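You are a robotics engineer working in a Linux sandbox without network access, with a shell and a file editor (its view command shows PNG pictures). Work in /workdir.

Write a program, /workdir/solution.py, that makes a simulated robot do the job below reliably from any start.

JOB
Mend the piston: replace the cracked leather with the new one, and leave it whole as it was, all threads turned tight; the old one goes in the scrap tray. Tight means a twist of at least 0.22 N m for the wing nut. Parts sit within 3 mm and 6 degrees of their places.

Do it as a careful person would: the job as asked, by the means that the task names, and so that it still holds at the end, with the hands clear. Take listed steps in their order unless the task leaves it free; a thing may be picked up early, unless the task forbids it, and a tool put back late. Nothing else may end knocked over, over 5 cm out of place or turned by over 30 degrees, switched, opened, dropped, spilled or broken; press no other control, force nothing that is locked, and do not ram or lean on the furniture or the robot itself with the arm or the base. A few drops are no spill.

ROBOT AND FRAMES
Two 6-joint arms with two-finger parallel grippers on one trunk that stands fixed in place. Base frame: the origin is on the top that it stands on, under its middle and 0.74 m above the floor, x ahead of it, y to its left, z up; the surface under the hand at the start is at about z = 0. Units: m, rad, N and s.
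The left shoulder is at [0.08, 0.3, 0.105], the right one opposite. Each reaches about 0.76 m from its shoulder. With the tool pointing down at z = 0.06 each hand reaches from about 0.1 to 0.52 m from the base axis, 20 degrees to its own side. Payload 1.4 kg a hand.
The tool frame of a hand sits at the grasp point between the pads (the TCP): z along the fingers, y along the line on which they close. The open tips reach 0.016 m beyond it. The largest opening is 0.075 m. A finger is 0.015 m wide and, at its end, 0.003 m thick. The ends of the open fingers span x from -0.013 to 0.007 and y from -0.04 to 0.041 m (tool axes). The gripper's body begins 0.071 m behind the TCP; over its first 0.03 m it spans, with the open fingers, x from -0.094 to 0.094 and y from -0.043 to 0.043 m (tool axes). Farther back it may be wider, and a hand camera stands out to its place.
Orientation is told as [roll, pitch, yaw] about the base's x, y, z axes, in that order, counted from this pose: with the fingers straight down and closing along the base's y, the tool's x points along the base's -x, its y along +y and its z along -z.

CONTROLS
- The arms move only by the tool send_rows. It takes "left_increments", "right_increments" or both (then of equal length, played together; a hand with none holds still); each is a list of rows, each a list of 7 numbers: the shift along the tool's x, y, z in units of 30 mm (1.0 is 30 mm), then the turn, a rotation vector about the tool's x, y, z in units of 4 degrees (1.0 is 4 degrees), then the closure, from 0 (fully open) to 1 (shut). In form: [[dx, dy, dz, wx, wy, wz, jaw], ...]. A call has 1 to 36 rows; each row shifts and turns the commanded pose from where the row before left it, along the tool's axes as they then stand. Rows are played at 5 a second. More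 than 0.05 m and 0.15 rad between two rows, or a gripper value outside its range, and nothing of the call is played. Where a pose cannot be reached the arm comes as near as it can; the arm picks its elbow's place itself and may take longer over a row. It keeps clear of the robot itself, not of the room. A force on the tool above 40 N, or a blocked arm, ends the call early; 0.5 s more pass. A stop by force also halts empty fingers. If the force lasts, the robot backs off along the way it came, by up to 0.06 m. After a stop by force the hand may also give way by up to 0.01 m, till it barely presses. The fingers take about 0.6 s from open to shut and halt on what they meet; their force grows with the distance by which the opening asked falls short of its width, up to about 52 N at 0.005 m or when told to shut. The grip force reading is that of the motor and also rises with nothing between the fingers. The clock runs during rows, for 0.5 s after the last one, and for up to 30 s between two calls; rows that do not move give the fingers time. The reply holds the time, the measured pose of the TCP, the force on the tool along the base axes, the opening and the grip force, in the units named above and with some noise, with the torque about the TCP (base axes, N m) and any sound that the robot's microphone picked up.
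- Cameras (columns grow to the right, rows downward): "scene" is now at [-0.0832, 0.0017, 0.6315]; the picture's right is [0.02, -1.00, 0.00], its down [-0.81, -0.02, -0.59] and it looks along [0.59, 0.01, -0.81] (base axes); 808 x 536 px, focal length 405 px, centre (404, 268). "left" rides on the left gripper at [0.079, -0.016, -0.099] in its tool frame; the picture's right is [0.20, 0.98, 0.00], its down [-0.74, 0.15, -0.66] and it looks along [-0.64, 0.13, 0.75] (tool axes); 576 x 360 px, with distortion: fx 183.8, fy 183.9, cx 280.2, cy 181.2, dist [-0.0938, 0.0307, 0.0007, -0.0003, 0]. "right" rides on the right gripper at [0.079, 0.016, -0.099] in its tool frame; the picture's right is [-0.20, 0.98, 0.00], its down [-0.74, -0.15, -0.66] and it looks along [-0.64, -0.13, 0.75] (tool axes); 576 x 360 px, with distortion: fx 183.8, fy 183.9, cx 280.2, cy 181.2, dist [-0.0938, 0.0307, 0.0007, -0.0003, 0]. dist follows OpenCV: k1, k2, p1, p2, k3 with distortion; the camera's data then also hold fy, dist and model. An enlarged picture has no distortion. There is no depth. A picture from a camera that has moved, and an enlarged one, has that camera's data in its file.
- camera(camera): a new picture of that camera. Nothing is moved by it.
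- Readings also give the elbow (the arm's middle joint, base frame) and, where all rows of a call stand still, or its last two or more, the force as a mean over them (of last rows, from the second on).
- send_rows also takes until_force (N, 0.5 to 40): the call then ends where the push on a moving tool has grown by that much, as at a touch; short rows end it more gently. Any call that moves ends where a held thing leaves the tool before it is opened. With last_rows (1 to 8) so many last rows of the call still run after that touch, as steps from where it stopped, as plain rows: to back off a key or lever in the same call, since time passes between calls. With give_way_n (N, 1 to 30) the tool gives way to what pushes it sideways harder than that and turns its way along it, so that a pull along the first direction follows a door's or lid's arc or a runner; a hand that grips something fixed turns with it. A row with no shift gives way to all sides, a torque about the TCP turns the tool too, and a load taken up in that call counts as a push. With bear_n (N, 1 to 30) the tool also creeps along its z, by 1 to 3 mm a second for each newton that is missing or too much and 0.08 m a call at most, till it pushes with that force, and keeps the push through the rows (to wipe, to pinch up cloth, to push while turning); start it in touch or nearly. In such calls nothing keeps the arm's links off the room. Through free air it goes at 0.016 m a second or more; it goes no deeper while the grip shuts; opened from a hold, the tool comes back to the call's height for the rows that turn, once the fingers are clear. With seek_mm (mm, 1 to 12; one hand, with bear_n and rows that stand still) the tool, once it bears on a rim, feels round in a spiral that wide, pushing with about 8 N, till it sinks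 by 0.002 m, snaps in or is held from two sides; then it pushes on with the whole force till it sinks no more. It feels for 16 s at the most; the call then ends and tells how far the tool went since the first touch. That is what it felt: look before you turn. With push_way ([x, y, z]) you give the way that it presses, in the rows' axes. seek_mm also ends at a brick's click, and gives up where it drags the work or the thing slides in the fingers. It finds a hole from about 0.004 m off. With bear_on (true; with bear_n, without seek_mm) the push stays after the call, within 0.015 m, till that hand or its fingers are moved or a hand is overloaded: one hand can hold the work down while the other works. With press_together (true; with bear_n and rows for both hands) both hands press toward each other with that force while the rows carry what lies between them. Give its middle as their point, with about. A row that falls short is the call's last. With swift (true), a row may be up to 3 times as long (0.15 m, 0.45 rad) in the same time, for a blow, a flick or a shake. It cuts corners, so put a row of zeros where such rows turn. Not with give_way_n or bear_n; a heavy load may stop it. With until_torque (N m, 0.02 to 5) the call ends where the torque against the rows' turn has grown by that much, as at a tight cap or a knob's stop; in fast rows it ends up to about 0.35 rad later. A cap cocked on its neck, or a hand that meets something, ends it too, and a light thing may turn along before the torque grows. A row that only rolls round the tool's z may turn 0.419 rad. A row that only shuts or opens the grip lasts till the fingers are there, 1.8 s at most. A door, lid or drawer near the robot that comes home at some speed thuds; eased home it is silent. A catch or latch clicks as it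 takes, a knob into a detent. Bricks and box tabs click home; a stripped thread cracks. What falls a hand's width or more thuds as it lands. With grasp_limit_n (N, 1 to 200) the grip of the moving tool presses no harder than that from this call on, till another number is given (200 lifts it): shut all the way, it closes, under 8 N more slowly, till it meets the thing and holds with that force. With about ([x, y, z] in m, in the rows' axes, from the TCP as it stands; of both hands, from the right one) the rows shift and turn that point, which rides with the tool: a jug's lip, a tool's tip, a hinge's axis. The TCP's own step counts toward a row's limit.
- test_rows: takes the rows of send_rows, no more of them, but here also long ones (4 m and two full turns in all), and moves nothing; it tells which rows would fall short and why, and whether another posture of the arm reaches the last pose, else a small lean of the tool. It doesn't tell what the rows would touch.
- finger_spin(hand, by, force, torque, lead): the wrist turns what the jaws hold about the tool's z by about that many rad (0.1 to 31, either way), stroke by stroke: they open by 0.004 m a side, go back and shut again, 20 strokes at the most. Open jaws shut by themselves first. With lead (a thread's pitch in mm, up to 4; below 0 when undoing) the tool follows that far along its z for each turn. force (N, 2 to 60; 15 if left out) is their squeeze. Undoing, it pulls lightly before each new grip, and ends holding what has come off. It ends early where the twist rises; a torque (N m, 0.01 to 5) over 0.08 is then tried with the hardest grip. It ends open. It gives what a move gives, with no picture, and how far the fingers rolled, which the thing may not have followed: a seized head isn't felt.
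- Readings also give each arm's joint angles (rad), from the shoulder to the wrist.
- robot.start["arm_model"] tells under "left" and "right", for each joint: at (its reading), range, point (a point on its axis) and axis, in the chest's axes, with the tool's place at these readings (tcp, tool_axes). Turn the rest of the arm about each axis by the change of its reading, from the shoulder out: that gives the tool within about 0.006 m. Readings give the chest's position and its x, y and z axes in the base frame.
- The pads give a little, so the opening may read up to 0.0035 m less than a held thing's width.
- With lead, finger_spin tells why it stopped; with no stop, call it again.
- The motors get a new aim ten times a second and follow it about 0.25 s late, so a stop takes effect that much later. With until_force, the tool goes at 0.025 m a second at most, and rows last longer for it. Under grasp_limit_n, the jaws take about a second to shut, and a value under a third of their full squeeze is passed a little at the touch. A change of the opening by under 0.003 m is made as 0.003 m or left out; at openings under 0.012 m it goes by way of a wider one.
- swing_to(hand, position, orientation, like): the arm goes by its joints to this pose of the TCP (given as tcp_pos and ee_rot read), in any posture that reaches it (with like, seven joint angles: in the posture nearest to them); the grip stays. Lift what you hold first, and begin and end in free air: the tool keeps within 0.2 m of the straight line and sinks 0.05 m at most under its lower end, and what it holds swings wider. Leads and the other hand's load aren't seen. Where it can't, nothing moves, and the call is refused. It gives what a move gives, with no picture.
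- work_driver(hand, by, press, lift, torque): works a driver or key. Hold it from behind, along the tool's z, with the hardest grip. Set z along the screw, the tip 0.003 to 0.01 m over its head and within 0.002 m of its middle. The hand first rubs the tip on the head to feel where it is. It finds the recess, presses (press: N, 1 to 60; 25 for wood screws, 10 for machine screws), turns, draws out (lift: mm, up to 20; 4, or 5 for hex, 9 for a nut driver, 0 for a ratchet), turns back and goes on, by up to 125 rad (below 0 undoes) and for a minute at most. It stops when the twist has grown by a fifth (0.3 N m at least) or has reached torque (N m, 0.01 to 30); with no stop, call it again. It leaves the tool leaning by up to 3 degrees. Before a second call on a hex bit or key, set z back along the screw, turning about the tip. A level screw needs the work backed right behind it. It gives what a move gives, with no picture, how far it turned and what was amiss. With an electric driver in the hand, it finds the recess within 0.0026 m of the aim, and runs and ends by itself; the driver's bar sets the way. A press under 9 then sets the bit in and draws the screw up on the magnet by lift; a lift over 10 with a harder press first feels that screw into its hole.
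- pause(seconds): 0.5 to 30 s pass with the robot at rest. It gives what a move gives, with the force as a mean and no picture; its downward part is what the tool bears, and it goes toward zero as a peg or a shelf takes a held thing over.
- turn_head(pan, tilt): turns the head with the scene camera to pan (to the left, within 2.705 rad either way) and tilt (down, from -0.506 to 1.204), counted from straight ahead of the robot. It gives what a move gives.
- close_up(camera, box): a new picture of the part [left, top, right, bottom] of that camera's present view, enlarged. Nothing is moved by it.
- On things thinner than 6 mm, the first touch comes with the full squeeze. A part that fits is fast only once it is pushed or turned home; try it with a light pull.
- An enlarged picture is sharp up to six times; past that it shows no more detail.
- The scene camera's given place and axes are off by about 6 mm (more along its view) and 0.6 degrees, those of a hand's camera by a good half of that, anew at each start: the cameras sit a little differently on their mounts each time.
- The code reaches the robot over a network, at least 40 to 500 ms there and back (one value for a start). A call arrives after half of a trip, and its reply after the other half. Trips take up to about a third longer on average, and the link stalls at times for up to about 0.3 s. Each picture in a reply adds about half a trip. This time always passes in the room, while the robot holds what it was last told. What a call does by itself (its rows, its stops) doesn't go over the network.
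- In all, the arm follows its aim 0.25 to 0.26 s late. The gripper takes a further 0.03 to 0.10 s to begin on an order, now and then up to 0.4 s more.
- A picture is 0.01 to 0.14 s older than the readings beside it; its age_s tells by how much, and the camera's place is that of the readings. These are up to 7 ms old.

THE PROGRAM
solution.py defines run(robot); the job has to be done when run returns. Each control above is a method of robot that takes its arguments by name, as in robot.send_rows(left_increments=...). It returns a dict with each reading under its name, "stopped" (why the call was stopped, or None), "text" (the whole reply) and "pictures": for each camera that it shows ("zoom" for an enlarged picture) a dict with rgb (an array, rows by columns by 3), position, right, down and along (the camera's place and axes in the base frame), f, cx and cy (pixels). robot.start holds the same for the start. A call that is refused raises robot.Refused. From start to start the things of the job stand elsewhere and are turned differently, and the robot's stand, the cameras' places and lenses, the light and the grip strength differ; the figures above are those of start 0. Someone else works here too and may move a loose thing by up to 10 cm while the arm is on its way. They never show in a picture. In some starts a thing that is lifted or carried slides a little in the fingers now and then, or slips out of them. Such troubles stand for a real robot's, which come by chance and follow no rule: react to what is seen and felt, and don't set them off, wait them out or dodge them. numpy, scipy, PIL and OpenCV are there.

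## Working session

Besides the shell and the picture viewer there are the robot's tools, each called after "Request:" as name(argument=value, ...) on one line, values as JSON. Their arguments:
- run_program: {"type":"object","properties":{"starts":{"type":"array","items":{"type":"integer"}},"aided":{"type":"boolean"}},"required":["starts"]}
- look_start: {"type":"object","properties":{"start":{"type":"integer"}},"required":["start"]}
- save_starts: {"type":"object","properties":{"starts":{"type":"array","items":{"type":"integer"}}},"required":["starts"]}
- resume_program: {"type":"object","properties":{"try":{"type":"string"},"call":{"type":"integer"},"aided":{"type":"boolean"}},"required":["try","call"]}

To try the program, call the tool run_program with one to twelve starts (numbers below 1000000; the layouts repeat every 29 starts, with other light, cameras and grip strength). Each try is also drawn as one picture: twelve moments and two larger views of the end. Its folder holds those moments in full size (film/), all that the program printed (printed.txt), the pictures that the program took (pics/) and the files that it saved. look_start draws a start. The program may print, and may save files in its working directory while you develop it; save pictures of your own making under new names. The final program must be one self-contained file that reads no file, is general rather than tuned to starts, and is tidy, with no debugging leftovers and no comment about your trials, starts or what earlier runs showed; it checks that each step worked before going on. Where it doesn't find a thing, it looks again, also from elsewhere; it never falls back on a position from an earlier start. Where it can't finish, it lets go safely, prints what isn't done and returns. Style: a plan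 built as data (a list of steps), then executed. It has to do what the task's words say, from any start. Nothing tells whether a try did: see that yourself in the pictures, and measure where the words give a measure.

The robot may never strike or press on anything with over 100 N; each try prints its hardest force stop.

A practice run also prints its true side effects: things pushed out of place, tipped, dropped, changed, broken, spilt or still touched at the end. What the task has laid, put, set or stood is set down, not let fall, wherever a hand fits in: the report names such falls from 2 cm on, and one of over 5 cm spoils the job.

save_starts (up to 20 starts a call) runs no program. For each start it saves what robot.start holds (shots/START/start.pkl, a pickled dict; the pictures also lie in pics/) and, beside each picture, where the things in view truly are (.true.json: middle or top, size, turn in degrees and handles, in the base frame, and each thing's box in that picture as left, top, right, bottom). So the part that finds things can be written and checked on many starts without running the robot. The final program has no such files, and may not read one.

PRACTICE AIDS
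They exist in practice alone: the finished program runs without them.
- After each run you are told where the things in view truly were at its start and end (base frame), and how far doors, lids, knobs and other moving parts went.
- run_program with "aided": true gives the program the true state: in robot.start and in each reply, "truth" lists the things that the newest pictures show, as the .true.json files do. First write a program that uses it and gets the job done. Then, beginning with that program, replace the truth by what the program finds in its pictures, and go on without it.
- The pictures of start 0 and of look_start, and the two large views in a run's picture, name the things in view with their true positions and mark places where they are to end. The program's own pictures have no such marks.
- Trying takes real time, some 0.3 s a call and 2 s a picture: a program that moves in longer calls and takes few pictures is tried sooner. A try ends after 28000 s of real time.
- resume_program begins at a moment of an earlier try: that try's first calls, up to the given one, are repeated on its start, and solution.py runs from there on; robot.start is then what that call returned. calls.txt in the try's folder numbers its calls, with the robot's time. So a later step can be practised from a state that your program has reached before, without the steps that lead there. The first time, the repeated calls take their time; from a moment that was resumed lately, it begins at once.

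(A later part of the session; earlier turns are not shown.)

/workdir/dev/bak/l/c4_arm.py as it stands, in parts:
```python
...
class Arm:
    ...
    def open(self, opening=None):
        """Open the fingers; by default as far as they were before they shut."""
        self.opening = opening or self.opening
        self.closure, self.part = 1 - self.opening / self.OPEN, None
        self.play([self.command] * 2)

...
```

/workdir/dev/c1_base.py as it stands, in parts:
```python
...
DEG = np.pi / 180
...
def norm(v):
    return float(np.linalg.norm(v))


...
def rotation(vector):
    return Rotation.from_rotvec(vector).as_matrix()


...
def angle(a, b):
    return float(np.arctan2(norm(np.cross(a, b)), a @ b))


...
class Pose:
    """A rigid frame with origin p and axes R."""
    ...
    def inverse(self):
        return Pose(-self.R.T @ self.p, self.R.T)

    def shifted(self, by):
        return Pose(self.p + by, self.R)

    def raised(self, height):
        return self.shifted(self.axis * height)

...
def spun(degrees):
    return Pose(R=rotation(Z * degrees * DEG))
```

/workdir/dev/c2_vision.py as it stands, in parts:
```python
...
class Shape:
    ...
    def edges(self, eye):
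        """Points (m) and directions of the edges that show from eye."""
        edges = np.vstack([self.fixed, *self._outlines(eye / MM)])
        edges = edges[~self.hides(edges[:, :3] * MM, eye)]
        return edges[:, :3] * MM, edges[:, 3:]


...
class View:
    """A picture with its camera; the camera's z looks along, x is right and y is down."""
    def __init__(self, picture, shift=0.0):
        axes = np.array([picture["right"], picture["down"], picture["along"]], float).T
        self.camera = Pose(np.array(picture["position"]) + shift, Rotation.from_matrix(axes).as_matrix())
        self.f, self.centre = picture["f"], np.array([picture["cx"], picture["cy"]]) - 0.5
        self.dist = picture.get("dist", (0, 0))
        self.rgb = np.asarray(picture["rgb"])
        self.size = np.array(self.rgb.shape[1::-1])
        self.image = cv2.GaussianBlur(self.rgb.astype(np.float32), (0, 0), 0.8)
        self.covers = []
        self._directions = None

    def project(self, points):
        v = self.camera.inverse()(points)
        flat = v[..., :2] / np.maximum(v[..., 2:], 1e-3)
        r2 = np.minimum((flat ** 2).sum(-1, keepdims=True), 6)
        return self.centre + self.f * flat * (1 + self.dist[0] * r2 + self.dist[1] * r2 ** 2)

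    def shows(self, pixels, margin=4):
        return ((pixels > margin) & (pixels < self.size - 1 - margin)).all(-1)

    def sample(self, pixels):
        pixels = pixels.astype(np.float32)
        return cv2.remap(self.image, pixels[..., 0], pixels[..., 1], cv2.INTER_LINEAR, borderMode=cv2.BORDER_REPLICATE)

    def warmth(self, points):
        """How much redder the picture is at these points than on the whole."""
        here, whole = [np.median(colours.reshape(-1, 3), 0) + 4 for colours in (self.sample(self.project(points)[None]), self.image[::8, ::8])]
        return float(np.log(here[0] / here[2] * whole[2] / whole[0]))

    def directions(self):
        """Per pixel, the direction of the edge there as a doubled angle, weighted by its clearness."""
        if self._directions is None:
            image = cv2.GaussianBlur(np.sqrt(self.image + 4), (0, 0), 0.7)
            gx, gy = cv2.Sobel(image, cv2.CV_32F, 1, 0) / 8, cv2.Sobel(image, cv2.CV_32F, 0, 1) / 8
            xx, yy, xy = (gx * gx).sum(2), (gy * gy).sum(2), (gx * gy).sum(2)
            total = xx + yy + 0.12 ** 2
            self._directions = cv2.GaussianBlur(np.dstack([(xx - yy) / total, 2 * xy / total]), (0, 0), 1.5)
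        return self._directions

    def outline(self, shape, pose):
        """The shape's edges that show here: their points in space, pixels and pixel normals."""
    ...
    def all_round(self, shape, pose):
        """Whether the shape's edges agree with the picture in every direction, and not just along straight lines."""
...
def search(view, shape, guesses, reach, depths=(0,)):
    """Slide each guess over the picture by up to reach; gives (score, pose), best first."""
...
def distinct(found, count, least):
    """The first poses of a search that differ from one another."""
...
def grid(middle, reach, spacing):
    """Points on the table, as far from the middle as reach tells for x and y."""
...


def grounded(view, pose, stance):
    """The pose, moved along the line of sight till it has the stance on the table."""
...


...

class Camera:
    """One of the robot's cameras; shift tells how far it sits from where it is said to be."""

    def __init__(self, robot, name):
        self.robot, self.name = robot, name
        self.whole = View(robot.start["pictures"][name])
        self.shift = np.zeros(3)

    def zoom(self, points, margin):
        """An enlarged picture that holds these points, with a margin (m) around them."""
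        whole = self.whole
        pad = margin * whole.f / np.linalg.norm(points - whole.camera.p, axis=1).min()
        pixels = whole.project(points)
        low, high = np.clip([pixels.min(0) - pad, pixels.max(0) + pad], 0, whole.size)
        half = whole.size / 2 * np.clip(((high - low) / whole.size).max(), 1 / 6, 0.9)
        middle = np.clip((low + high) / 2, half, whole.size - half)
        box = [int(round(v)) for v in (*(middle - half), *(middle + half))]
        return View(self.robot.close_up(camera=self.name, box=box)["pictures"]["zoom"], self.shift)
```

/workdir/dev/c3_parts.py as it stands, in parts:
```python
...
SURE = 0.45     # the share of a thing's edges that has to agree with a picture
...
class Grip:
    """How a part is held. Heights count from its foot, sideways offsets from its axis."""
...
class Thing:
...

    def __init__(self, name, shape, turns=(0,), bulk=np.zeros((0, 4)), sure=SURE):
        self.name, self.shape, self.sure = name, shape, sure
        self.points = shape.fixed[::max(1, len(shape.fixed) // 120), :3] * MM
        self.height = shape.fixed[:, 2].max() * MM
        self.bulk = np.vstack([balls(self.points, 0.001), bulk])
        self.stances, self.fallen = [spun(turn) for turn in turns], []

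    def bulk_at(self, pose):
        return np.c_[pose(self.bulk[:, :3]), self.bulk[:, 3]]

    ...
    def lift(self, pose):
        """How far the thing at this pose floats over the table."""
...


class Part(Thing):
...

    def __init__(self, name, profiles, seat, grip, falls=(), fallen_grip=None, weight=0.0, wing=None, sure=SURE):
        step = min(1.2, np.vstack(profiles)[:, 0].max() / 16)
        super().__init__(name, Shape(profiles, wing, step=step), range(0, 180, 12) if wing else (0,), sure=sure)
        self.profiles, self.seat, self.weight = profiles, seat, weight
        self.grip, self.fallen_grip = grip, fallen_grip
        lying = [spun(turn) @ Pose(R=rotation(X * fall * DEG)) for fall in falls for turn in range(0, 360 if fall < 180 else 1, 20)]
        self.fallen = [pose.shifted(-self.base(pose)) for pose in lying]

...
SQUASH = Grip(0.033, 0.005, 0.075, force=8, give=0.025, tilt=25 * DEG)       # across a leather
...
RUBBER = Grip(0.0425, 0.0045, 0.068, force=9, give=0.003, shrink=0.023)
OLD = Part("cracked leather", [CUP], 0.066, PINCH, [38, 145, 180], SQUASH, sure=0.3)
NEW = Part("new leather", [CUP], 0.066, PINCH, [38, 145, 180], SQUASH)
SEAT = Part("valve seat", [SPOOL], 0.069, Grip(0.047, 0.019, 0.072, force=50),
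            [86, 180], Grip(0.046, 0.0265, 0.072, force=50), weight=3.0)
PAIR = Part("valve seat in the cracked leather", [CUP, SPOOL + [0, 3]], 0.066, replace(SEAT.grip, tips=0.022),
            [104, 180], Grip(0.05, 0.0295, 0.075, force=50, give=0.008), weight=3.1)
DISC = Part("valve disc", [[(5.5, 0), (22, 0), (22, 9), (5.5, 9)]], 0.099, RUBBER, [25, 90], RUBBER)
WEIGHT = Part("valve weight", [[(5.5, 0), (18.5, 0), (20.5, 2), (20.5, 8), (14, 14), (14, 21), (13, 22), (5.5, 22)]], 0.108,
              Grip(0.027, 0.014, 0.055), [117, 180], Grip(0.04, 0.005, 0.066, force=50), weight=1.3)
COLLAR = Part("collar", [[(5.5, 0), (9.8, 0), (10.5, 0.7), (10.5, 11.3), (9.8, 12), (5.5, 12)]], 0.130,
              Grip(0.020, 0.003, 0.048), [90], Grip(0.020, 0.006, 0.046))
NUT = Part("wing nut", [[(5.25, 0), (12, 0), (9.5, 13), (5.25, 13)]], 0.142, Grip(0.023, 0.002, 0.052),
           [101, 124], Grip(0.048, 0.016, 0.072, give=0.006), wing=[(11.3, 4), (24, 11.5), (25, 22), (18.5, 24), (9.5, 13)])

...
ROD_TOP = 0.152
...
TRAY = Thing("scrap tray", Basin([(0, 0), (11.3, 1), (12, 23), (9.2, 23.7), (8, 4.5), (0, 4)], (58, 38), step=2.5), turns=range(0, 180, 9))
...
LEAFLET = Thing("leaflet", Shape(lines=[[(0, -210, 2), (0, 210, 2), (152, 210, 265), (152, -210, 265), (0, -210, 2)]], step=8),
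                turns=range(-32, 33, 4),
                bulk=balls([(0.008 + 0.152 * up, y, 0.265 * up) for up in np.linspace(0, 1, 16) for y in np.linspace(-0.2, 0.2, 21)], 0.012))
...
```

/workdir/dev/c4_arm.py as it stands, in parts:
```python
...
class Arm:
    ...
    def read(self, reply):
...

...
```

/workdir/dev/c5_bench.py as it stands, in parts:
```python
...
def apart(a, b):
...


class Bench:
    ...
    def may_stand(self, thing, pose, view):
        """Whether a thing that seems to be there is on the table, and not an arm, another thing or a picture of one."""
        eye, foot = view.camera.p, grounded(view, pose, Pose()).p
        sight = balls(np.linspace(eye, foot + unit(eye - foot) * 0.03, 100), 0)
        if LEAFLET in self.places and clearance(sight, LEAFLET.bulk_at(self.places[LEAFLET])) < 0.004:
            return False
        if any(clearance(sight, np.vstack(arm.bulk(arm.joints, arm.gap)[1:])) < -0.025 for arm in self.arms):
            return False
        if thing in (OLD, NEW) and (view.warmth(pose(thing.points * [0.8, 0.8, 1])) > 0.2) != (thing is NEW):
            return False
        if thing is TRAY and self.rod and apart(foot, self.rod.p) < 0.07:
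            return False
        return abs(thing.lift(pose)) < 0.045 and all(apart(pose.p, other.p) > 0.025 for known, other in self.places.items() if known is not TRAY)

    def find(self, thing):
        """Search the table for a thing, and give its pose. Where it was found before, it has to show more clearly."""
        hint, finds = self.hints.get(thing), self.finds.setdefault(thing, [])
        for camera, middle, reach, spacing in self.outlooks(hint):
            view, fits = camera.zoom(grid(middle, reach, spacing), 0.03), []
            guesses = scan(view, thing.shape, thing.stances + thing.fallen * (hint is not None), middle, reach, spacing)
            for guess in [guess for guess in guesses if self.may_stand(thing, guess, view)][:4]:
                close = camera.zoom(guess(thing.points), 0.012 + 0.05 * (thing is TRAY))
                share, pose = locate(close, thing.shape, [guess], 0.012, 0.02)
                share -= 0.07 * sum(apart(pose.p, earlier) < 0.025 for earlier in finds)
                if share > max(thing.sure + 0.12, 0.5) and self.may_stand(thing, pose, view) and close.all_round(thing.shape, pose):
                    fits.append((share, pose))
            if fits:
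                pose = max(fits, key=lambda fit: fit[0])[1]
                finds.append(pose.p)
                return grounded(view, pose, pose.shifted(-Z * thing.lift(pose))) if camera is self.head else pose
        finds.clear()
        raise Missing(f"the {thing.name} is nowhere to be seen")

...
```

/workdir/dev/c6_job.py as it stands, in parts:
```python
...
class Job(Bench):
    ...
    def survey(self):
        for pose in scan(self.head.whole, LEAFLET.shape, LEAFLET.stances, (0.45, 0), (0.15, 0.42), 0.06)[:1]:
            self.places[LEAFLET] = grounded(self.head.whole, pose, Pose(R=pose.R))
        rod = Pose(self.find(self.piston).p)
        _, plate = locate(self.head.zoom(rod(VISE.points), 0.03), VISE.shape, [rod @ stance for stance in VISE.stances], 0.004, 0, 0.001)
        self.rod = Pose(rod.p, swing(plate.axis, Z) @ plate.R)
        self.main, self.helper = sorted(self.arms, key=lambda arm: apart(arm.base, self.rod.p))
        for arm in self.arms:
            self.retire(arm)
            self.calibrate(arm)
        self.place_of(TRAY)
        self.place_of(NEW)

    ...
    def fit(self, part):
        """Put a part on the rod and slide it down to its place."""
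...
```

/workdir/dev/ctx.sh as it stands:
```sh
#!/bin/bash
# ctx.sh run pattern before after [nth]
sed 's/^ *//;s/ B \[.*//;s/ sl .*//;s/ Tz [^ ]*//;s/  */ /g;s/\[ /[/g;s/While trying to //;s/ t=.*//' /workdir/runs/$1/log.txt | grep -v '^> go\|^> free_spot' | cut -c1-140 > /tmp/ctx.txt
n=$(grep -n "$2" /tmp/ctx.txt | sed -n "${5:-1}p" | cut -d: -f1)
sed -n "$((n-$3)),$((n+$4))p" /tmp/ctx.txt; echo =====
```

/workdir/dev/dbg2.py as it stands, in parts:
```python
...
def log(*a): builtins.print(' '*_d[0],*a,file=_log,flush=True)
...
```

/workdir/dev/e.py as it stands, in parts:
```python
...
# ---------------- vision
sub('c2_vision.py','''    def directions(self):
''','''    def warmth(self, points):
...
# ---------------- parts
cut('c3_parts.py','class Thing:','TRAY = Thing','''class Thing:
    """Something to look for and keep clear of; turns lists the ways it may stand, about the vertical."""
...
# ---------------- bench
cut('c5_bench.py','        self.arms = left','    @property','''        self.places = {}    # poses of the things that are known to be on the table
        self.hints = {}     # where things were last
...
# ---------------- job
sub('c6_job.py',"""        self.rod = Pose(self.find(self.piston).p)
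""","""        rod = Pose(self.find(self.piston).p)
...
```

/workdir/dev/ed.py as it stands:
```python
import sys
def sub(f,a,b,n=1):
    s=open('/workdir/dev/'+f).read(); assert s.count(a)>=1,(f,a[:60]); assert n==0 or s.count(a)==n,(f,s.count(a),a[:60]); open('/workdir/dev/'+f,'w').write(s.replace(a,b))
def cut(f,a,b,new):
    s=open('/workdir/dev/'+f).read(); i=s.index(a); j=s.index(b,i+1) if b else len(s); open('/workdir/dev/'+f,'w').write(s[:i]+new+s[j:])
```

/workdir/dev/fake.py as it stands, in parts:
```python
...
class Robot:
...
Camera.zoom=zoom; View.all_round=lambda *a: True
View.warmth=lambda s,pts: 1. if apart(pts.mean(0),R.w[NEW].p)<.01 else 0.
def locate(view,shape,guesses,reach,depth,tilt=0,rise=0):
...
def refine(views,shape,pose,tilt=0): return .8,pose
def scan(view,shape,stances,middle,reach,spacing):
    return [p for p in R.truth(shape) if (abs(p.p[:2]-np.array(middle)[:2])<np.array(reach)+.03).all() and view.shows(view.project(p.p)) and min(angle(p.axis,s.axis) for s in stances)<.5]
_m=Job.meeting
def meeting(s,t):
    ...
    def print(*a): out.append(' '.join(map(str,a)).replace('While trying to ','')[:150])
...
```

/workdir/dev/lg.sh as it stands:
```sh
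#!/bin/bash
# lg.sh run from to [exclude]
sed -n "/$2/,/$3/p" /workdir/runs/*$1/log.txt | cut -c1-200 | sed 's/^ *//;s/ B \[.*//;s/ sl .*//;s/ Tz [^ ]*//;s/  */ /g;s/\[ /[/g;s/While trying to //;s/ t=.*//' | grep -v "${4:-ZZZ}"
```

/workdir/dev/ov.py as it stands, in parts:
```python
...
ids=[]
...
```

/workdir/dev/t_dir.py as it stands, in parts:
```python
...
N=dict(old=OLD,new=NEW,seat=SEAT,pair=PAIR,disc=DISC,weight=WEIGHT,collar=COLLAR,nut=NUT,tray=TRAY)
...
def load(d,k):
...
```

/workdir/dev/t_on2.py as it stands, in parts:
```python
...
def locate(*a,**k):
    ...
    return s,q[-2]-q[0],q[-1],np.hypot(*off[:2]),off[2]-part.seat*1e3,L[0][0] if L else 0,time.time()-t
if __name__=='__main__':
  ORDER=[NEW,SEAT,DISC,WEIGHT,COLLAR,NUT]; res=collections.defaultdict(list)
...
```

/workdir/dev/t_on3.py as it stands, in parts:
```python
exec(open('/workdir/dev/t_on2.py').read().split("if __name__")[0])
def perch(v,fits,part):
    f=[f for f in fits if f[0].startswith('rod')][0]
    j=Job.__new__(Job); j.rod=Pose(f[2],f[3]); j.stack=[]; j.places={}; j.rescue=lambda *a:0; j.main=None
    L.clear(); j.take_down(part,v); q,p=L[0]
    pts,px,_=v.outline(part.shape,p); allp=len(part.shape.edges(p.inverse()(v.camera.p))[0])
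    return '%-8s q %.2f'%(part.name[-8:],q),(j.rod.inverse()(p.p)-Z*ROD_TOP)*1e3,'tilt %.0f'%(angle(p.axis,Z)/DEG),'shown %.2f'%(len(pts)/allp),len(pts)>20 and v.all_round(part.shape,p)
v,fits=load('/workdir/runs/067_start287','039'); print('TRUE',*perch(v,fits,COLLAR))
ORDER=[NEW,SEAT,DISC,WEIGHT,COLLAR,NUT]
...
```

```bash
cd /workdir/dev; grep DROP /workdir/runs/068_start272/log.txt;  ./ctx.sh 068_start272 "disc is stuck" 22 12 | cut -c1-110; ./lg.sh 068_start272 "disc slipped from the fingers.$" END | tac | sed '/stuck on the rod/q' | tac | grep -v "> go\|rod3" | cut -c1-100 | head -70
```

```text
      DROP lift_off valve disc P[289 146 169]
      DROP lift_off valve seat in the cracked leather P[290 146 164]
      DROP lift_off cracked leather P[287 150 119]
       DROP touch_down valve disc P[288 148 163]
mv l 20 P[287 151 199] err [0.6 -2. -2.4] 0.5 F [1.2 -1.3 1.1] gap 42.2
see 145 disc 0.74 at [291.2 143.1 178.5] d [2.3 0.1 -3.6] ax [-2.3 -0.6]
see 145 rod3 0.87 at [287.8 147.2 154.6] d [0.1 2.1 0. ] ax [-0.1 0.1]
FOOT [0.2 -4.1 177.9]
> enter -0.6306
> touch_down -0.6306 0 0.007 0.002
mv l 8 P[287 152 175] err [-0.2 0.1 -1.1] 0.3 F [1.3 -0.9 0.5] gap 42.2
see 146 disc 0.79 at [289.6 145.9 155.5] d [2.5 0. -1.9] ax [0.1 0. ]
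see 146 rod3 0.86 at [287.9 146.8 155. ] d [0.2 -0.5 0.5] ax [0. -0.]
FOOT [-0.6 0.3 154.6]
mv l 5 P[287 151 164] err [0.1 -1.1 1.4] 0.2 F [2.6 0. 1.8] gap 42.2
see 147 disc 0.75 at [290.3 144.5 147.1] d [2.6 0.9 -2.3] ax [-0.3 0.1]
see 147 rod3 0.86 at [288.2 147.1 154.8] d [0.3 0.4 -0.2] ax [-0. -0.]
FOOT [0.1 -1.1 146.4]
mv l 6 P[286 151 155] err [0.3 -0.4 0.5] 0.4 F [2.7 0.6 1. ] gap 42.2
see 148 disc 0.75 at [289. 145.4 138.3] d [1.4 0.2 -1. ] ax [2. 0.7]
see 148 rod3 0.80 at [288.3 147.3 154.8] d [0.1 0.2 -0. ] ax [-0. -0.1]
FOOT [-0.9 -0.1 137.5]
mv l 5 P[286 150 135] err [0.1 0.7 16.7] 2.0 F [-0.3 0.9 9.9] gap 42.2
see 149 disc 0.85 at [289.2 145.6 128.2] d [2.1 1. -8.2] ax [2.1 -0.4]
see 149 rod3 0.81 at [288.6 147.7 152.2] d [0.3 0.5 -2.5] ax [0.5 -0.1]
FOOT [-0.5 0.1 129.9]
!!! fit the valve disc: the valve disc is stuck on the rod.
> recover
mv l 8 P[289 152 197] err [0.7 1.7 0.5] 0.3 F [-1. -0.6 -2. ] gap 42.2
> fit valve disc
> align -0.6217
mv l 3 P[289 153 203] err [1.9 1.8 -0.8] 0.5 F [0.3 -0.8 -0.4] gap 42.2
see 150 disc 0.77 at [294.2 149.2 185.9] d [2.7 -0.3 4.6] ax [-0.8 -0.2]
see 150 rod3 0.85 at [288.1 146.3 155. ] d [-0.6 -1.6 2.7] ax [-0.4 0.5]
FOOT [2.5 2.5 185.1]
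> enter -0.6217
> touch_down -0.6217 0 0.007 0.002
mv l 11 P[287 151 174] err [-1.5 -1.5 1. ] 0.3 F [0.5 -0.3 1.9] gap 42.2
see 151 disc 0.76 at [290. 143. 157.3] d [3.8 0.5 -2.7] ax [-2.2 -0.2]
=====
!!! fit the valve disc: the valve disc is stuck on the rod.
> recover
mv l 6 P[289 153 197] err [-0.9 -0.3 -0.3] 0.2 F [-2. -0.2 -2. ] gap 42.2
> fit valve disc
> align -0.618
mv l 3 P[290 154 199] err [0.4 0.5 -0.3] 0.6 F [-2.6 0.2 -0.9] gap 42.2
see 159 disc 0.76 at [294.7 148. 180.9] d [4.1 0.3 -2.9] ax [-1.6 -0.9]
FOOT [2.9 1.7 180.5]
> enter -0.618
> touch_down -0.618 0 0.007 0.002
mv l 10 P[287 151 174] err [-1.9 0.4 0.3] 0.3 F [1. -0.4 0.8] gap 42.2
see 160 disc 0.77 at [289. 145.5 156.3] d [2.7 0.4 -2.6] ax [-0.1 -0.2]
FOOT [-1.3 -0.1 155.5]
mv l 2 P[286 152 179] err [-0.2 0.6 0. ] 0.3 F [-1.2 -0.2 -1.3] gap 42.2
DROP touch_down valve disc P[288 148 163]
TEXT heard: thud
mv l 1 P[286 152 181] err [-0.2 -0. -0.1] 0.2 F [-1.1 1. -1.5] gap 58.1
TEXT heard: thud, thud, thud
!!! fit the valve disc: the valve disc slipped from the fingers.
> recover
mv l 2 P[287 152 193] err [1.1 -0. 0.5] 0.2 F [-2. 0.3 -1.5] gap 67.6
> fit valve disc
mv l 8 P[287 150 216] err [1. 0.7 0.2] 0.4 F [-1.5 1.5 -2.1] gap 67.6
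> sits valve disc .
see 161 rod4 0.70 at [289.6 145.7 154.5] d [1.7 -1.1 -0.3] ax [-0.8 0.2]
see 161 disc 0.71 at [279.8 142.9 107.6] d [-8.6 -0.4 5.8] ax [-0.5 -0.5]
< sits False
mv l 13 P[289 152 215] err [0.7 0.7 0.2] 0.4 F [-1.7 -0.1 -1.4] gap 67.6
> sits valve disc .
see 162 rod4 0.67 at [284.9 147.3 154.8] d [-3. 0.6 -0.1] ax [0.4 -0.4]
see 162 disc 0.66 at [277.9 152.9 108. ] d [-4.8 7.4 6.2] ax [0. -0.2]
< sits False
> find valve disc
mv l 9 P[212 201 140] err [1.9 -1.4 0.9] 0.8 F [1.3 -0.6 0.2] gap 67.6
see 164 disc 0.73 at [287.8 85.9 44. ] d [-19.1 12.3 -0. ] ax [0.1 0.5]
see 165 disc 0.55 at [221.3 -3.6 -10.8] d [-1.1 2.2 2.4] ax [0.7 0. ]
see 166 disc 0.41 at [221.3 -3. -6.2] d [0. -0.5 3.1] ax [1.4 -3.2]
see 167 disc 0.42 at [224.1 -7.9 -10.4] d [0.6 0.8 2. ] ax [-10.2 -5.7]
mv l 13 P[250 389 160] err [-1. -0.7 -4.5] 1.1 F [0.1 -1.2 -1.1] gap 67.6
see 170 disc 0.82 at [433.7 -20.8 -70.7] d [30.9 -63.2 -3.2] ax [-0.1 0.2]
see 171 disc 0.80 at [431.4 -29.6 -65.7] d [-19.5 -48. 3.3] ax [0. -0.3]
see 172 disc 0.85 at [428.3 -20.5 -63.3] d [25.2 -55.5 -3.3] ax [-0.1 0.2]
see 173 disc 0.84 at [452.4 -30.5 -85.6] d [-45.1 -73.7 2.5] ax [0.3 -0.9]
see 175 disc 0.72 at [237.1 32.9 -48.4] d [6. 0.5 -12.8] ax [-6. -0.7]
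see 176 disc 0.73 at [238. 32.8 -49.7] d [-2.6 -0.3 -21.8] ax [1.8 12.3]
see 177 disc 0.65 at [235.7 33.1 -42.2] d [0.2 0.3 -12.1] ax [-0. -0.4]
see 178 disc 0.63 at [234.7 33.5 -41.3] d [2.5 0.2 -11. ] ax [-3.9 0.3]
see 180 disc 0.60 at [281.1 148. 135.4] d [62.2 73. -0.2] ax [0.3 -0.2]
see 181 disc 0.46 at [281.3 155.4 61. ] d [-3. 22.3 12.3] ax [-0.5 -0.8]
see 182 disc 0.42 at [307.9 169.6 20.2] d [-4.5 10.3 6.8] ax [0.3 -0.4]
see 184 disc 0.64 at [236.2 32.1 -43.7] d [-3.1 1.2 -28.8] ax [0.8 -0.2]
see 185 disc 0.60 at [235.3 33.8 -42.8] d [11.4 -2.4 -31.1] ax [-9. 2.7]
see 186 disc 0.62 at [235.9 33.7 -43.4] d [5.9 0.3 -26.6] ax [-4. 0.]
see 187 disc 0.73 at [236.8 32.9 -48. ] d [6.5 0.5 -13.2] ax [-6.6 -0.8]
see 189 disc 0.38 at [255.7 149.4 47.6] d [-2.5 24.4 13.5] ax [0.5 -1.6]
see 190 disc 0.36 at [49.4 312.9 69.9] d [-9.2 40.6 -23.3] ax [-5.8 3.8]
see 193 disc 0.73 at [238.2 32.7 -50.1] d [-6. -1.7 -22.1] ax [4. 13.2]
see 194 disc 0.73 at [238. 32.8 -49.7] d [-2.9 -0. -22.6] ax [2.1 12.1]
see 195 disc 0.72 at [237.3 32.9 -48.8] d [15.7 3.5 -33.3] ax [-8.7 -2.6]
see 196 disc 0.75 at [238.5 33.1 -50.5] d [9.5 -3.4 -27.7] ax [-5.8 14. ]
see 199 disc 0.63 at [235.7 33.5 -43. ] d [6.6 0.3 -30.5] ax [-4.6 0. ]
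see 200 disc 0.60 at [234.7 33.7 -41.7] d [10.9 -2.4 -31.1] ax [-7.9 3.1]
see 201 disc 0.62 at [235.8 32.2 -42.8] d [-3.7 1.5 -32. ] ax [1.4 -0.5]
see 202 disc 0.66 at [235.8 33.1 -42.4] d [1.3 2. -31.4] ax [-0. -1.8]
see 204 disc 0.66 at [362.7 -19.6 33.8] d [-6.3 1.6 -0. ] ax [-0.1 -0. ]
see 205 disc 0.80 at [409.4 -28.5 -41.2] d [-40.5 -74.9 3.9] ax [-0. 0.2]
see 207 disc 0.70 at [315.3 679.2 -0.6] d [17.2 -14.7 -0. ] ax [-0. -0.]
see 208 disc 0.66 at [230.6 543.6 47.8] d [-9.4 15.1 0. ] ax [0.1 0.1]
see 209 disc 0.65 at [261.3 592.7 30.5] d [8.8 12.7 0. ] ax [-0. -0.]
see 210 disc 0.65 at [259.4 591.8 -3.7] d [13.5 -21.1 0. ] ax [-0. -0.]
```

```bash
cd /workdir/runs; grep -c "stuck on the rod" 0[3-6]*/printed.txt | grep -v ":0"; grep -h "stuck on the rod" 0[3-6]*/printed.txt | sort | uniq -c; cd ../dev;  ./ctx.sh 068_start272 "disc is stuck" 12 0 2| cut -c1-110; ./ctx.sh 068_start295 "leather is stuck" 12 0 | cut -c1-110;  python3 ov.py 068_start272 3 420 148 149 158
```

```text
055_start231/printed.txt:1
055_start238/printed.txt:1
068_start272/printed.txt:2
068_start295/printed.txt:1
      3 While trying to fit the new leather: the new leather is stuck on the rod.
      2 While trying to fit the valve disc: the valve disc is stuck on the rod.
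mv l 6 P[287 151 164] err [0.5 0.1 1.2] 0.2 F [1.1 1. 2.5] gap 42.2
see 156 disc 0.73 at [290.5 144.8 147.2] d [2.5 -0.4 -2.1] ax [0. 0.1]
see 156 rod3 0.86 at [288.2 146.8 154.8] d [-0.4 -0.1 -0.3] ax [-0. -0.]
FOOT [0.3 -0.5 146.5]
mv l 6 P[286 151 155] err [0.4 -0.3 0.4] 0.2 F [1.7 -1. 1.1] gap 42.2
see 157 disc 0.76 at [290.9 144.4 136.9] d [3.3 0.7 -2.2] ax [-0.2 -0.5]
see 157 rod3 0.83 at [288.8 147.5 155.2] d [0.6 0.7 0.4] ax [-0. -0.2]
FOOT [0.6 -1.1 135.8]
mv l 4 P[285 151 135] err [2. 0.3 16.2] 2.7 F [-0.4 0.9 8.4] gap 42.2
see 158 disc 0.82 at [290.5 146.1 134.7] d [0.9 0.6 -0.7] ax [2.2 1.2]
see 158 rod3 0.78 at [289.4 148.5 154.1] d [0.7 1. -1. ] ax [0.3 0. ]
FOOT [-0.4 -0.3 134.5]
!!! fit the valve disc: the valve disc is stuck on the rod.
=====
see 095 rod1 0.86 at [291.3 -53.5 151.6] d [-0.1 -0. -0. ] ax [-0. 0.]
FOOT [0.1 -0.8 145.8]
mv r 6 P[269 -39 155] err [-0.1 0.2 0.2] 0.6 F [1.2 2.1 0.3] gap 4.0
see 096 new 0.64 at [291.1 -53.3 135.7] d [0.2 -0.4 0.1] ax [-0.2 -0.3]
see 096 new 0.47 at [288.5 -54.3 138.4] d [-5.3 1.2 9.5] ax [50.9 -1.6]
see 096 rod1 0.87 at [291.6 -53.7 151.8] d [0.2 -0.2 0.2] ax [-0.1 -0. ]
FOOT [-0. 0.2 135.9]
mv r 5 P[268 -38 130] err [-0. -1.1 10. ] 1.3 F [0.5 0.7 1. ] gap 4.0
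see 097 new 0.63 at [290.2 -54.7 118. ] d [-0.4 -0.1 -3.5] ax [0.6 0.4]
see 097 new 0.63 at [290.3 -54.7 118. ] d [-10.3 0.4 5. ] ax [52.5 -1.9]
see 097 rod1 0.89 at [291.9 -54. 150.8] d [0.4 -0.3 -1. ] ax [0. 0.1]
FOOT [-0.7 -0.9 119.2]
!!! fit the new leather: the new leather is stuck on the rod.
=====
```

View /tmp/m.png

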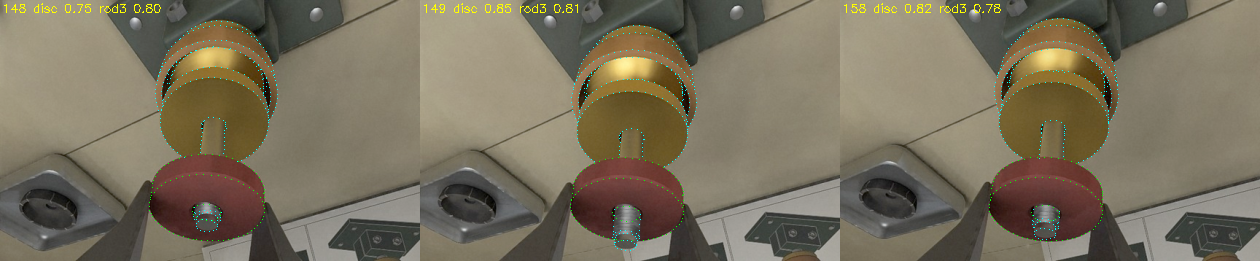

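```bash
cd /workdir/dev; grep DROP /workdir/runs/068_start275/log.txt; ./ctx.sh 068_start275 "disc is not where" 8 6 | cut -c1-100;  ./ctx.sh 068_start275 "disc: the fingers did not" 22 2 | cut -c1-110;  ./lg.sh 068_start275 "disc slipped" "< find" | grep -v "^mv\|> go" | tail -5; ./lg.sh 068_start275 "disc slipped" "> strip" | grep -v "^mv\|> go" | tail -22 | cut -c1-100
```

```text
      DROP lift_off valve weight P[290 140 172]
      DROP lift_off valve disc P[288 138 174]
      DROP lift_off valve seat in the cracked leather P[290 139 130]
       DROP touch_down valve seat P[289 139 168]
> rescue valve disc left
> pick_up left valve disc . 0.008
> pick_up right valve disc . 0.008
> pick_up left valve disc . 0.008
mv l 19 P[413 246 63] err [0.1 -0.2 3.2] 0.3 F [0.3 -0.2 0.2] gap 67.7
see 125 disc 0.78 at [408.6 247.2 -11.8] d [-3.3 2.3 -12.1] ax [-9. -10.4]
mv l 13 P[405 245 23] err [-2.1 0.5 2. ] 0.8 F [1. 0.8 3.7] gap 67.7
see 126 disc 0.40 at [402.1 246.8 2.2] d [-3.9 2.4 14.7] ax [3.8 2.7]
!!! fit the valve disc: the valve disc is not where it was expected.
> recover
mv l 5 P[403 246 63] err [-0.5 -0.5 -4.3] 0.5 F [0.3 0.1 -1.1] gap 67.7
> fit valve disc
mv l 24 P[284 143 222] err [5.1 -4.5 2.1] 1.1 F [1.2 -1.3 1.6] gap 67.7
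> sits valve disc .
see 127 rod3 0.74 at [289. 138.9 160.7] d [-1.2 -1.5 -0.5] ax [-1.1 0.7]
=====
> set_down left P[256 383 13]
mv l 3 P[256 383 31] err [-0.6 2.7 -5.2] 0.7 F [0.7 0.8 0.2] gap 40.1
mv l 1 P[256 383 28] err [-3. -1.8 -3.1] 0.8 F [1.1 0.6 -1. ] gap 40.1
mv l 1 P[256 383 25] err [2.1 3.6 -3.2] 0.7 F [-1.5 -0.1 -1.7] gap 40.1
mv l 1 P[256 383 22] err [-1.6 -0.5 -2.2] 0.5 F [1.2 1.3 0.7] gap 40.1
mv l 1 P[256 383 19] err [-1.1 0.9 0. ] 0.5 F [-1.5 0.5 6.5] gap 40.1
mv l 1 P[256 383 16] err [-0.7 -0.2 2.8] 0.4 F [-2.7 1.5 7.9] gap 40.1
mv l 1 P[255 382 19] err [-0.1 0.2 0.5] 0.1 F [-1.8 0.4 2.8] gap 40.1
mv l 4 P[245 378 55] err [1.1 1.4 -0.1] 0.4 F [-0.6 0.3 -1. ] gap 68.0
see 400 disc 0.68 at [260.3 383.3 -7.3] d [2.6 -2.3 -13.6] ax [-2.4 3.6]
> pick_up left valve disc .
mv l 31 P[257 383 56] err [2.1 1. -2.8] 0.7 F [-0.2 0.5 1.1] gap 68.0
see 401 disc 0.55 at [270.6 372.7 -0.2] d [-13.4 -6.2 7.3] ax [1.4 1. ]
mv l 4 P[267 373 31] err [0.2 -0.5 -1.1] 0.3 F [0.1 0.3 1. ] gap 68.0
see 402 disc 0.53 at [269.2 371.8 2. ] d [-0.2 1.5 2.3] ax [0. -0.5]
mv l 3 P[265 372 19] err [0.3 1.9 4.1] 0.5 F [-1.5 1.7 8.1] gap 68.0
see 403 disc 0.54 at [268.4 371.9 2.3] d [0.3 0.7 0.3] ax [-0.1 0. ]
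mv l 1 P[265 372 19] err [1.4 1.7 4.7] 1.1 F [-0.5 0.8 6.3] gap 68.0
see 404 disc 0.53 at [268.5 371.9 2.4] d [-0.1 -0.2 0.2] ax [0.1 0.1]
mv l 1 P[265 372 20] err [1.1 1.1 3.9] 0.9 F [-4.4 1.4 13.1] gap 68.0
see 405 disc 0.55 at [268.1 371.3 2.1] d [-0.4 0.6 -0.3] ax [0. -0.1]
shut gap 50.3 5.3
!!! fit the valve disc: the fingers did not close on the part.
> recover
mv l 5 P[263 365 63] err [-0.7 -2.4 -18.9] 1.4 F [-0.1 0.3 -0.5] gap 68.3
=====
see 060 disc 0.69 at [359.9 -12. 12.9] d [-7.2 -11.2 0.1] ax [-0.4 -0.4]
see 061 disc 0.69 at [357.1 4.3 31.2] d [-6.9 8.7 -0.3] ax [-0.4 0.3]
see 063 disc 0.73 at [137.3 341.5 43.4] d [6.6 -10.8 -0. ] ax [0.1 0.3]
see 065 disc 0.63 at [442.5 259.7 -37.7] d [-6.6 -3.3 6.8] ax [0.1 0.3]
< find P[412 245 0]
!!! set the valve disc aside: the valve disc slipped from the fingers.
> recover
> set_aside valve disc
> sits valve disc .
see 058 rod3 0.86 at [290.4 137.5 161.2] d [4.7 -4.6 -0.7] ax [0.3 0.2]
see 058 rod4 0.68 at [290.4 137.5 161.2] d [4.7 -4.6 -0.7] ax [0.3 0.2]
see 058 disc 0.70 at [283.8 135.8 113.4] d [-9. -0.2 5.5] ax [-0.2 -0. ]
< sits False
> find valve disc
see 060 disc 0.69 at [359.9 -12. 12.9] d [-7.2 -11.2 0.1] ax [-0.4 -0.4]
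see 061 disc 0.69 at [357.1 4.3 31.2] d [-6.9 8.7 -0.3] ax [-0.4 0.3]
see 063 disc 0.73 at [137.3 341.5 43.4] d [6.6 -10.8 -0. ] ax [0.1 0.3]
see 065 disc 0.63 at [442.5 259.7 -37.7] d [-6.6 -3.3 6.8] ax [0.1 0.3]
< find P[412 245 0]
> strip
```

```bash
cd /workdir/dev; cat > /tmp/e4.py <<'EOF'
import sys; sys.path.insert(0,'/workdir/dev')
from ed import *
cut('c2_vision.py','    def warmth(','    def directions(','''    def tint(self, points):
        """How far red exceeds green and blue at these points, beyond what it does in the whole picture."""
        colour = np.log((np.median(self.sample(self.project(points)[None])[0], 0) + 4) / self.usual)
        return colour[0] - colour[1:]

''')
sub('c2_vision.py','''        self.covers = []
        self._directions''','''        self.usual = np.median(self.image[::8, ::8], (0, 1)) + 4
        self.covers = []
        self._directions''')
cut('c2_vision.py','def scan(','class Camera','''def scan(view, thing, stances, middle, reach, spacing):
    """Where the thing may stand on the table around a point; gives poses, the likeliest first."""
    places = grid(middle, reach, spacing)
    places = places[view.shows(view.project(places))]
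    rough = [(score, grounded(view, pose, stance)) for stance in stances
             for score, pose in search(view, thing.shape, [stance.shifted(place) for place in places], 0.6 * spacing)
             if thing.has_its_colour(view, pose)]
    kept = distinct(sorted(rough, key=lambda entry: -entry[0]), 16, 0.012)
    fits = [refine([view], thing.shape, pose, 4 * DEG) for _, pose in search(view, thing.shape, kept, 0.008)[:8]]
    return [pose for share, pose in sorted(fits, key=lambda fit: -fit[0]) if share > 0.4]


''')
sub('c3_parts.py','''bulk=np.zeros((0, 4)), sure=SURE):
        self.name, self.shape, self.sure = name, shape, sure''','''bulk=np.zeros((0, 4)), sure=SURE, colour=None):
        self.name, self.shape, self.sure, self.colour = name, shape, sure, colour''')
sub('c3_parts.py','''    def bulk_at(self, pose):''','''    def has_its_colour(self, view, pose):
        over_green, over_blue = view.tint(pose(self.points * [0.8, 0.8, 1]))
        return {None: True, "grey": over_blue < 0.2, "yellowish": over_blue > 0.2, "red": over_green > 0.3}[self.colour]

    def bulk_at(self, pose):''')
sub('c3_parts.py','wing=None, sure=SURE):','wing=None, **looks):')
sub('c3_parts.py','if wing else (0,), sure=sure)','if wing else (0,), **looks)')
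sub('c3_parts.py','SQUASH, sure=0.3)','SQUASH, sure=0.3, colour="grey")')
sub('c3_parts.py','[38, 145, 180], SQUASH)','[38, 145, 180], SQUASH, colour="yellowish")')
sub('c3_parts.py','force=50), weight=3.0)','force=50), weight=3.0, colour="yellowish")')
sub('c3_parts.py','[25, 90], RUBBER)','[25, 90], RUBBER, colour="red")')
sub('c3_parts.py','weight=1.3)','weight=1.3, colour="grey")')
sub('c3_parts.py','Grip(0.020, 0.006, 0.046))','Grip(0.020, 0.006, 0.046), colour="grey")')
sub('c5_bench.py','''        if thing in (OLD, NEW) and (view.warmth(pose(thing.points * [0.8, 0.8, 1])) > 0.2) != (thing is NEW):
            return False
        if thing is TRAY and self.rod and apart(foot, self.rod.p) < 0.07:''','''        if not thing.has_its_colour(view, pose) or thing is TRAY and self.rod and apart(foot, self.rod.p) < 0.07:''')
sub('c5_bench.py','scan(view, thing.shape, thing.stances','scan(view, thing, thing.stances')
sub('c6_job.py','scan(self.head.whole, LEAFLET.shape,','scan(self.head.whole, LEAFLET,')
sub('fake.py','View.warmth=lambda s,pts: 1. if apart(pts.mean(0),R.w[NEW].p)<.01 else 0.','Thing.has_its_colour=lambda *a: True')
sub('fake.py','''def scan(view,shape,stances,middle,reach,spacing):
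''','''def scan(view,shape,stances,middle,reach,spacing):
    shape=shape.shape
''')
EOF
python3 /tmp/e4.py
cat > t_col2.py <<'EOF'
from t_dir import *
import collections
res=collections.defaultdict(list); cases=[]
for f in sorted(glob.glob('/workdir/runs/0[4-6]*/log.txt')):
    d=f[:-8]
    if not os.path.exists(d+'/shots.pkl') if (os:=__import__('os')) else 0: continue
    S=pickle.load(open(d+'/shots.pkl','rb')); cur=None
    for l in open(f):
        if '> find' in l: cur=[]
        m=re.search(r'see (\d+) (\w+) ([\d.]+) at',l)
        if m and cur is not None: cur.append(m)
        if '< find' in l and cur:
            p=np.array([float(x) for x in re.search(r'P\[(.*)\]',l)[1].split()])/1e3
            k=int(cur[-1][1])
            while S['%03d'%k]['fits']: k-=1
            c=[x for x in cur if int(x[1])>k and x[2] in N and x[2]!='tray']
            if c:
                m=min(c,key=lambda x:norm((S[x[1]]['fits'][0][2]-p)[:2])-float(x[3])*.1); name,q,pp,R,_=S[m[1]]['fits'][0]
                v=View(dict(S['%03d'%k],rgb=cv2.imread(d+'/%03d.jpg'%k)[...,::-1])); t=v.tint(Pose(pp,R)(N[name].points*[.8,.8,1]))
                res[name].append(t); ok=N[name].has_its_colour(v,Pose(pp,R))
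                if not ok: print(d[-12:],k,m[1],name,'%.2f'%q,t,pp*1e3)
                elif name!='new' or len(res[name])%8==0: cases.append((d,k,name,pp,R))
            cur=None
        if '!!!' in l: cur=None
pickle.dump(cases,open('/tmp/cases.pkl','wb'))
for k,r in res.items(): print('%-7s'%k,len(r),*[n+str(np.percentile(c,[0,10,50,100])) for n,c in zip(('RG','RB'),np.array(r).T)])
EOF
python3 t_col2.py
```

```text
055_start237 56 057 disc 0.92 [-0.05 -0.15] [ 467.72 -259.73   43.91]
068_start272 314 315 disc 0.64 [-0.08 -0.23] [228.03  20.26 -18.71]
068_start275 64 065 disc 0.63 [-0.08 -0.22] [442.47 259.71 -37.72]
068_start275 150 152 disc 0.56 [-0.04 -0.2 ] [144.37 335.53 -11.21]
068_start275 391 392 disc 0.59 [-0.07 -0.21] [443.55 260.27 -38.96]
068_start295 126 129 disc 0.64 [-0.08 -0.17] [169.79 145.34 -15.18]
new     61 RG[0.23 0.27 0.29 0.34] RB[0.51 0.54 0.62 0.77]
collar  8 RG[-0.06 -0.06 -0.03  0.03] RB[-0.26 -0.21 -0.1   0.02]
disc    14 RG[-0.08 -0.08  0.55  0.63] RB[-0.23 -0.22  0.45  0.55]
nut     23 RG[0.1  0.13 0.18 0.25] RB[0.35 0.49 0.85 1.  ]
seat    15 RG[0.16 0.17 0.19 0.22] RB[0.83 0.85 0.86 1.13]
weight  7 RG[-0.1  -0.1  -0.09 -0.06] RB[-0.3  -0.3  -0.28 -0.26]
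old     24 RG[-0.08 -0.07 -0.05 -0.  ] RB[-0.27 -0.26 -0.21 -0.05]
```

```bash
cd /workdir/dev; cat > t_col3.py <<'EOF'
from t_dir import *
import collections
cases=pickle.load(open('/tmp/cases.pkl','rb'))[int(sys.argv[1])::2]; NUT.colour='yellowish'; res=collections.Counter()
for d,k,name,p,R in cases:
    v,_=load(d,'%03d'%k); t=N[name]; col=t.colour; head=v.size[0]>700; out=[]
    g=grounded(v,Pose(p,R),Pose(p-Z*t.lift(Pose(p,R)))).p; mid=g[:2]+np.array([.03,-.04])
    for c in (None,col):
        t.colour=c; r=scan(v,t,t.stances+t.fallen,mid,(.12,.12),.06 if head else .04); r=[x for x in r if t.has_its_colour(v,x)]
        hit=[i for i,x in enumerate(r) if norm(v.project(x(Z*t.height/2))-v.project(Pose(p,R)(Z*t.height/2)))<v.f*.008/norm(p-v.camera.p)]
        out.append(hit[0] if hit else -1)
    res[name,out[0] in range(4),out[1] in range(4)]+=1
    if (out[0]<0)!=(out[1]<0): print(d[-12:],k,name,out,flush=True)
print(sorted(res.items()))
EOF
(OMP_NUM_THREADS=1 timeout 570 python3 t_col3.py 0 > /tmp/a.txt 2>&1 &) ; OMP_NUM_THREADS=1 timeout 570 python3 t_col3.py 1; sleep 5; cat /tmp/a.txt
```

```text
055_start235 244 old [-1, 5]
057_start238 118 nut [-1, 0]
067_start270 371 old [-1, 0]
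[(('collar', True, True), 3), (('disc', True, True), 3), (('new', True, True), 4), (('nut', False, True), 1), (('nut', True, True), 12), (('old', False, False), 4), (('old', False, True), 1), (('old', True, True), 7), (('seat', True, True), 8), (('weight', True, True), 3)]
055_start235 587 old [-1, 6]
067_start270 473 old [-1, 0]
[(('collar', False, False), 1), (('collar', True, True), 4), (('disc', True, True), 5), (('new', True, True), 3), (('nut', True, True), 10), (('old', False, False), 2), (('old', False, True), 1), (('old', True, True), 9), (('seat', True, True), 7), (('weight', False, False), 1), (('weight', True, True), 3)]
```

```bash
cd /workdir/dev; python3 - <<'EOF'
from ed import *
sub('c3_parts.py','(18.5, 24), (9.5, 13)])','(18.5, 24), (9.5, 13)], colour="yellowish")')
EOF
grep DROP /workdir/runs/068_start270/log.txt; grep -A3 "> sits cracked" /workdir/runs/068_start270/log.txt | grep " old " | cut -c1-100; python3 ov.py 068_start270 3 420 $(grep -A3 "> sits cracked" /workdir/runs/068_start270/log.txt | grep " old " | awk '{print $2+0}' | tail -3)
```

```text
      DROP lift_off valve weight P[291 147 150]
      DROP lift_off valve seat in the cracked leather P[292 146 158]
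      DROP lift_off cracked leather P[289 159 166]
     see 071 old 0.71 at [288.9 143.6  69.1] d [-0.3  0.6  0.8] ax [-0.  -0.9]
     see 077 old 0.34 at [291.3 144.6  63.9] d [ 0.2  0.  -0.7] ax [-1.7  0.8]
     see 225 old 0.38 at [295.2 144.6  39.9] d [-0.1  0.1  0. ] ax [ 0.3 -0.4]
```

View /tmp/m.png

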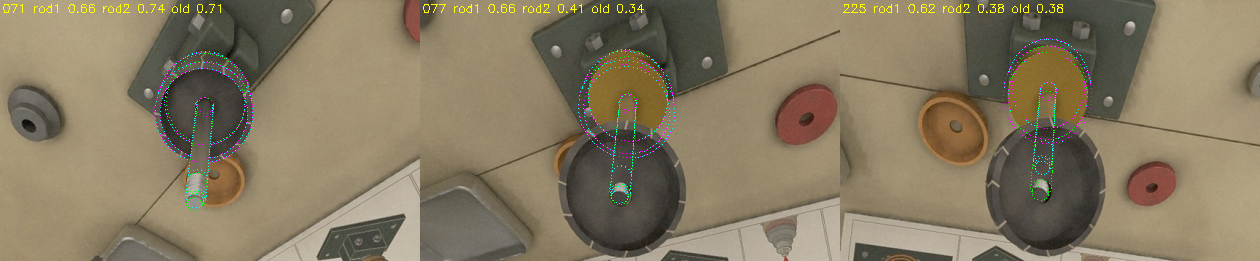

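```bash
cd /workdir/dev; cat > t_on4.py <<'EOF'
exec(open('/workdir/dev/t_on2.py').read().split("if __name__")[0])
def perch(v,rod,part):
    leans=[Pose()]+[spun(turn)@Pose(R=rotation(X*lean*DEG)) for lean in (25,50) for turn in range(0,360,45)]
    q,p=locate(v,part.shape,[rod.raised(ROD_TOP-.005)@lean@st for lean in leans for st in part.stances[::3]],.012,.012)
    pts,px,_=v.outline(part.shape,p); allp=len(part.shape.edges(p.inverse()(v.camera.p))[0])
    return q,(rod.inverse()(p.p)-Z*ROD_TOP)*1e3,'tilt %.0f'%(angle(p.axis,Z)/DEG),'shown %.2f'%(len(pts)/allp),len(pts)>20 and v.all_round(part.shape,p),part.has_its_colour(v,p)
for f in sorted(glob.glob('/workdir/runs/068*/log.txt'))[int(sys.argv[1])::2]:
    d=f[:-8]; ls=open(f).read().split('\n'); rod=None
    for i,l in enumerate(ls):
        m=re.search(r'see (\d+) rod\d ([\d.]+)',l)
        if '> sits' in l:
            k=re.search(r'see (\d+)',ls[i+1])[1]; v,fits=load(d,k); own=fits[-1][0]; r=load(d,rod)[1]; r=[x for x in r if x[0][:3]=='rod'][0]
            for name in {own,'collar','nut'}:
                o=perch(v,Pose(r[2],r[3]),N[name])
                if o[0]>.45: print(d[-3:],k,name,name==own,'%.2f'%o[0],*o[1:],flush=True)
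        elif m and float(m[2])>.6 and not any('> sits' in x for x in ls[i-2:i]): rod=m[1]
v,fits=load('/workdir/runs/067_start287','039'); print('287',*perch(v,Pose(*fits[0][2:4]),COLLAR))
EOF
(OMP_NUM_THREADS=1 timeout 570 python3 t_on4.py 0 > /tmp/a.txt 2>&1 &) ; OMP_NUM_THREADS=1 timeout 570 python3 t_on4.py 1; sleep 20; cat /tmp/a.txt; grep -c "> sits" /workdir/runs/068*/log.txt
```

```text
272 051 collar False 0.50 [ 22.98  -5.53 -40.31] tilt 58 shown 1.00 True True
272 074 collar False 0.64 [ -1.87 -25.37  -6.08] tilt 43 shown 1.00 False False
272 162 disc True 0.74 [ 26.5  -62.07 -47.99] tilt 44 shown 1.00 False False
272 162 nut False 0.54 [ 12.64 -32.91 -68.43] tilt 52 shown 1.00 True False
272 162 collar False 0.60 [  3.61 -26.47 -13.19] tilt 44 shown 1.00 False True
278 058 collar False 0.53 [-1.72  6.79 12.58] tilt 43 shown 1.00 True False
278 066 collar False 0.46 [  0.36 -12.74 -11.77] tilt 49 shown 1.00 True False
295 078 old True 0.86 [10.94 14.61  4.72] tilt 45 shown 0.88 False True
295 078 collar False 0.60 [2.62 2.52 0.04] tilt 44 shown 1.00 False True
295 100 new True 0.67 [ 46.85  10.15 -34.73] tilt 48 shown 1.00 False False
295 124 nut False 0.46 [  30.82   84.86 -130.43] tilt 43 shown 1.00 True False
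295 124 collar False 0.49 [ 15.36  17.37 -38.91] tilt 60 shown 1.00 True True
295 125 disc True 0.71 [17.37 15.58 -5.34] tilt 45 shown 1.00 False False
287 0.8550141463220752 [-0.19  0.01 -4.94] tilt 46 shown 0.85 True True
270 064 collar False 0.57 [-17.94   2.93  21.11] tilt 44 shown 1.00 False True
270 071 collar False 0.56 [  9.54   0.87 -25.81] tilt 27 shown 1.00 True False
270 077 old True 0.77 [ 0.59  0.2  -4.07] tilt 48 shown 1.00 True True
270 225 collar False 0.47 [  8.8  -10.89  -8.2 ] tilt 52 shown 1.00 True True
270 225 old True 0.78 [-0.61 -0.3  -4.92] tilt 46 shown 1.00 True True
275 046 collar False 0.48 [ -1.08  -0.3  -23.16] tilt 10 shown 1.00 True True
275 046 nut False 0.47 [ 36.53   2.95 -31.35] tilt 44 shown 1.00 True False
275 058 collar False 0.56 [ 25.41   5.69 -17.42] tilt 43 shown 1.00 False True
275 071 nut False 0.69 [  86.55 -162.06 -264.34] tilt 57 shown 1.00 True False
275 079 nut False 0.55 [ 22.26   6.75 -14.82] tilt 42 shown 0.99 True False
275 087 collar False 0.64 [-3.55 -8.6  20.63] tilt 43 shown 0.85 False True
275 127 nut False 0.54 [ 5.03 10.54  2.03] tilt 42 shown 0.92 True False
275 128 collar False 0.80 [-7.05 -7.14 22.47] tilt 42 shown 1.00 False True
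275 128 nut False 0.73 [11.85 -8.98  4.84] tilt 41 shown 0.79 True False
275 128 disc True 0.61 [-14.17 -11.59  29.71] tilt 41 shown 0.92 False False
275 155 nut False 0.55 [ 8.92 11.91 -4.85] tilt 41 shown 1.00 True False
275 389 collar False 0.85 [ -7.82 -10.47  25.07] tilt 42 shown 0.90 False True
275 389 nut False 0.66 [12.46 -7.54  6.7 ] tilt 42 shown 0.71 False False
284 058 collar False 0.45 [ 22.21  -1.28 -34.06] tilt 59 shown 1.00 True True
284 066 collar False 0.76 [-1.02 13.92  5.94] tilt 29 shown 1.00 True True
284 066 nut False 0.50 [-6.18  8.14 -7.22] tilt 50 shown 1.00 True False
284 072 old True 0.57 [ 0.16  7.93 18.25] tilt 46 shown 0.63 False True
284 093 nut False 0.46 [ -2.12   0.05 -25.44] tilt 56 shown 1.00 True False
287 0.8550141463220752 [-0.19  0.01 -4.94] tilt 46 shown 0.85 True True
/workdir/runs/068_start270/log.txt:5
/workdir/runs/068_start272/log.txt:6
/workdir/runs/068_start275/log.txt:12
/workdir/runs/068_start278/log.txt:4
/workdir/runs/068_start284/log.txt:4
/workdir/runs/068_start295/log.txt:6
```

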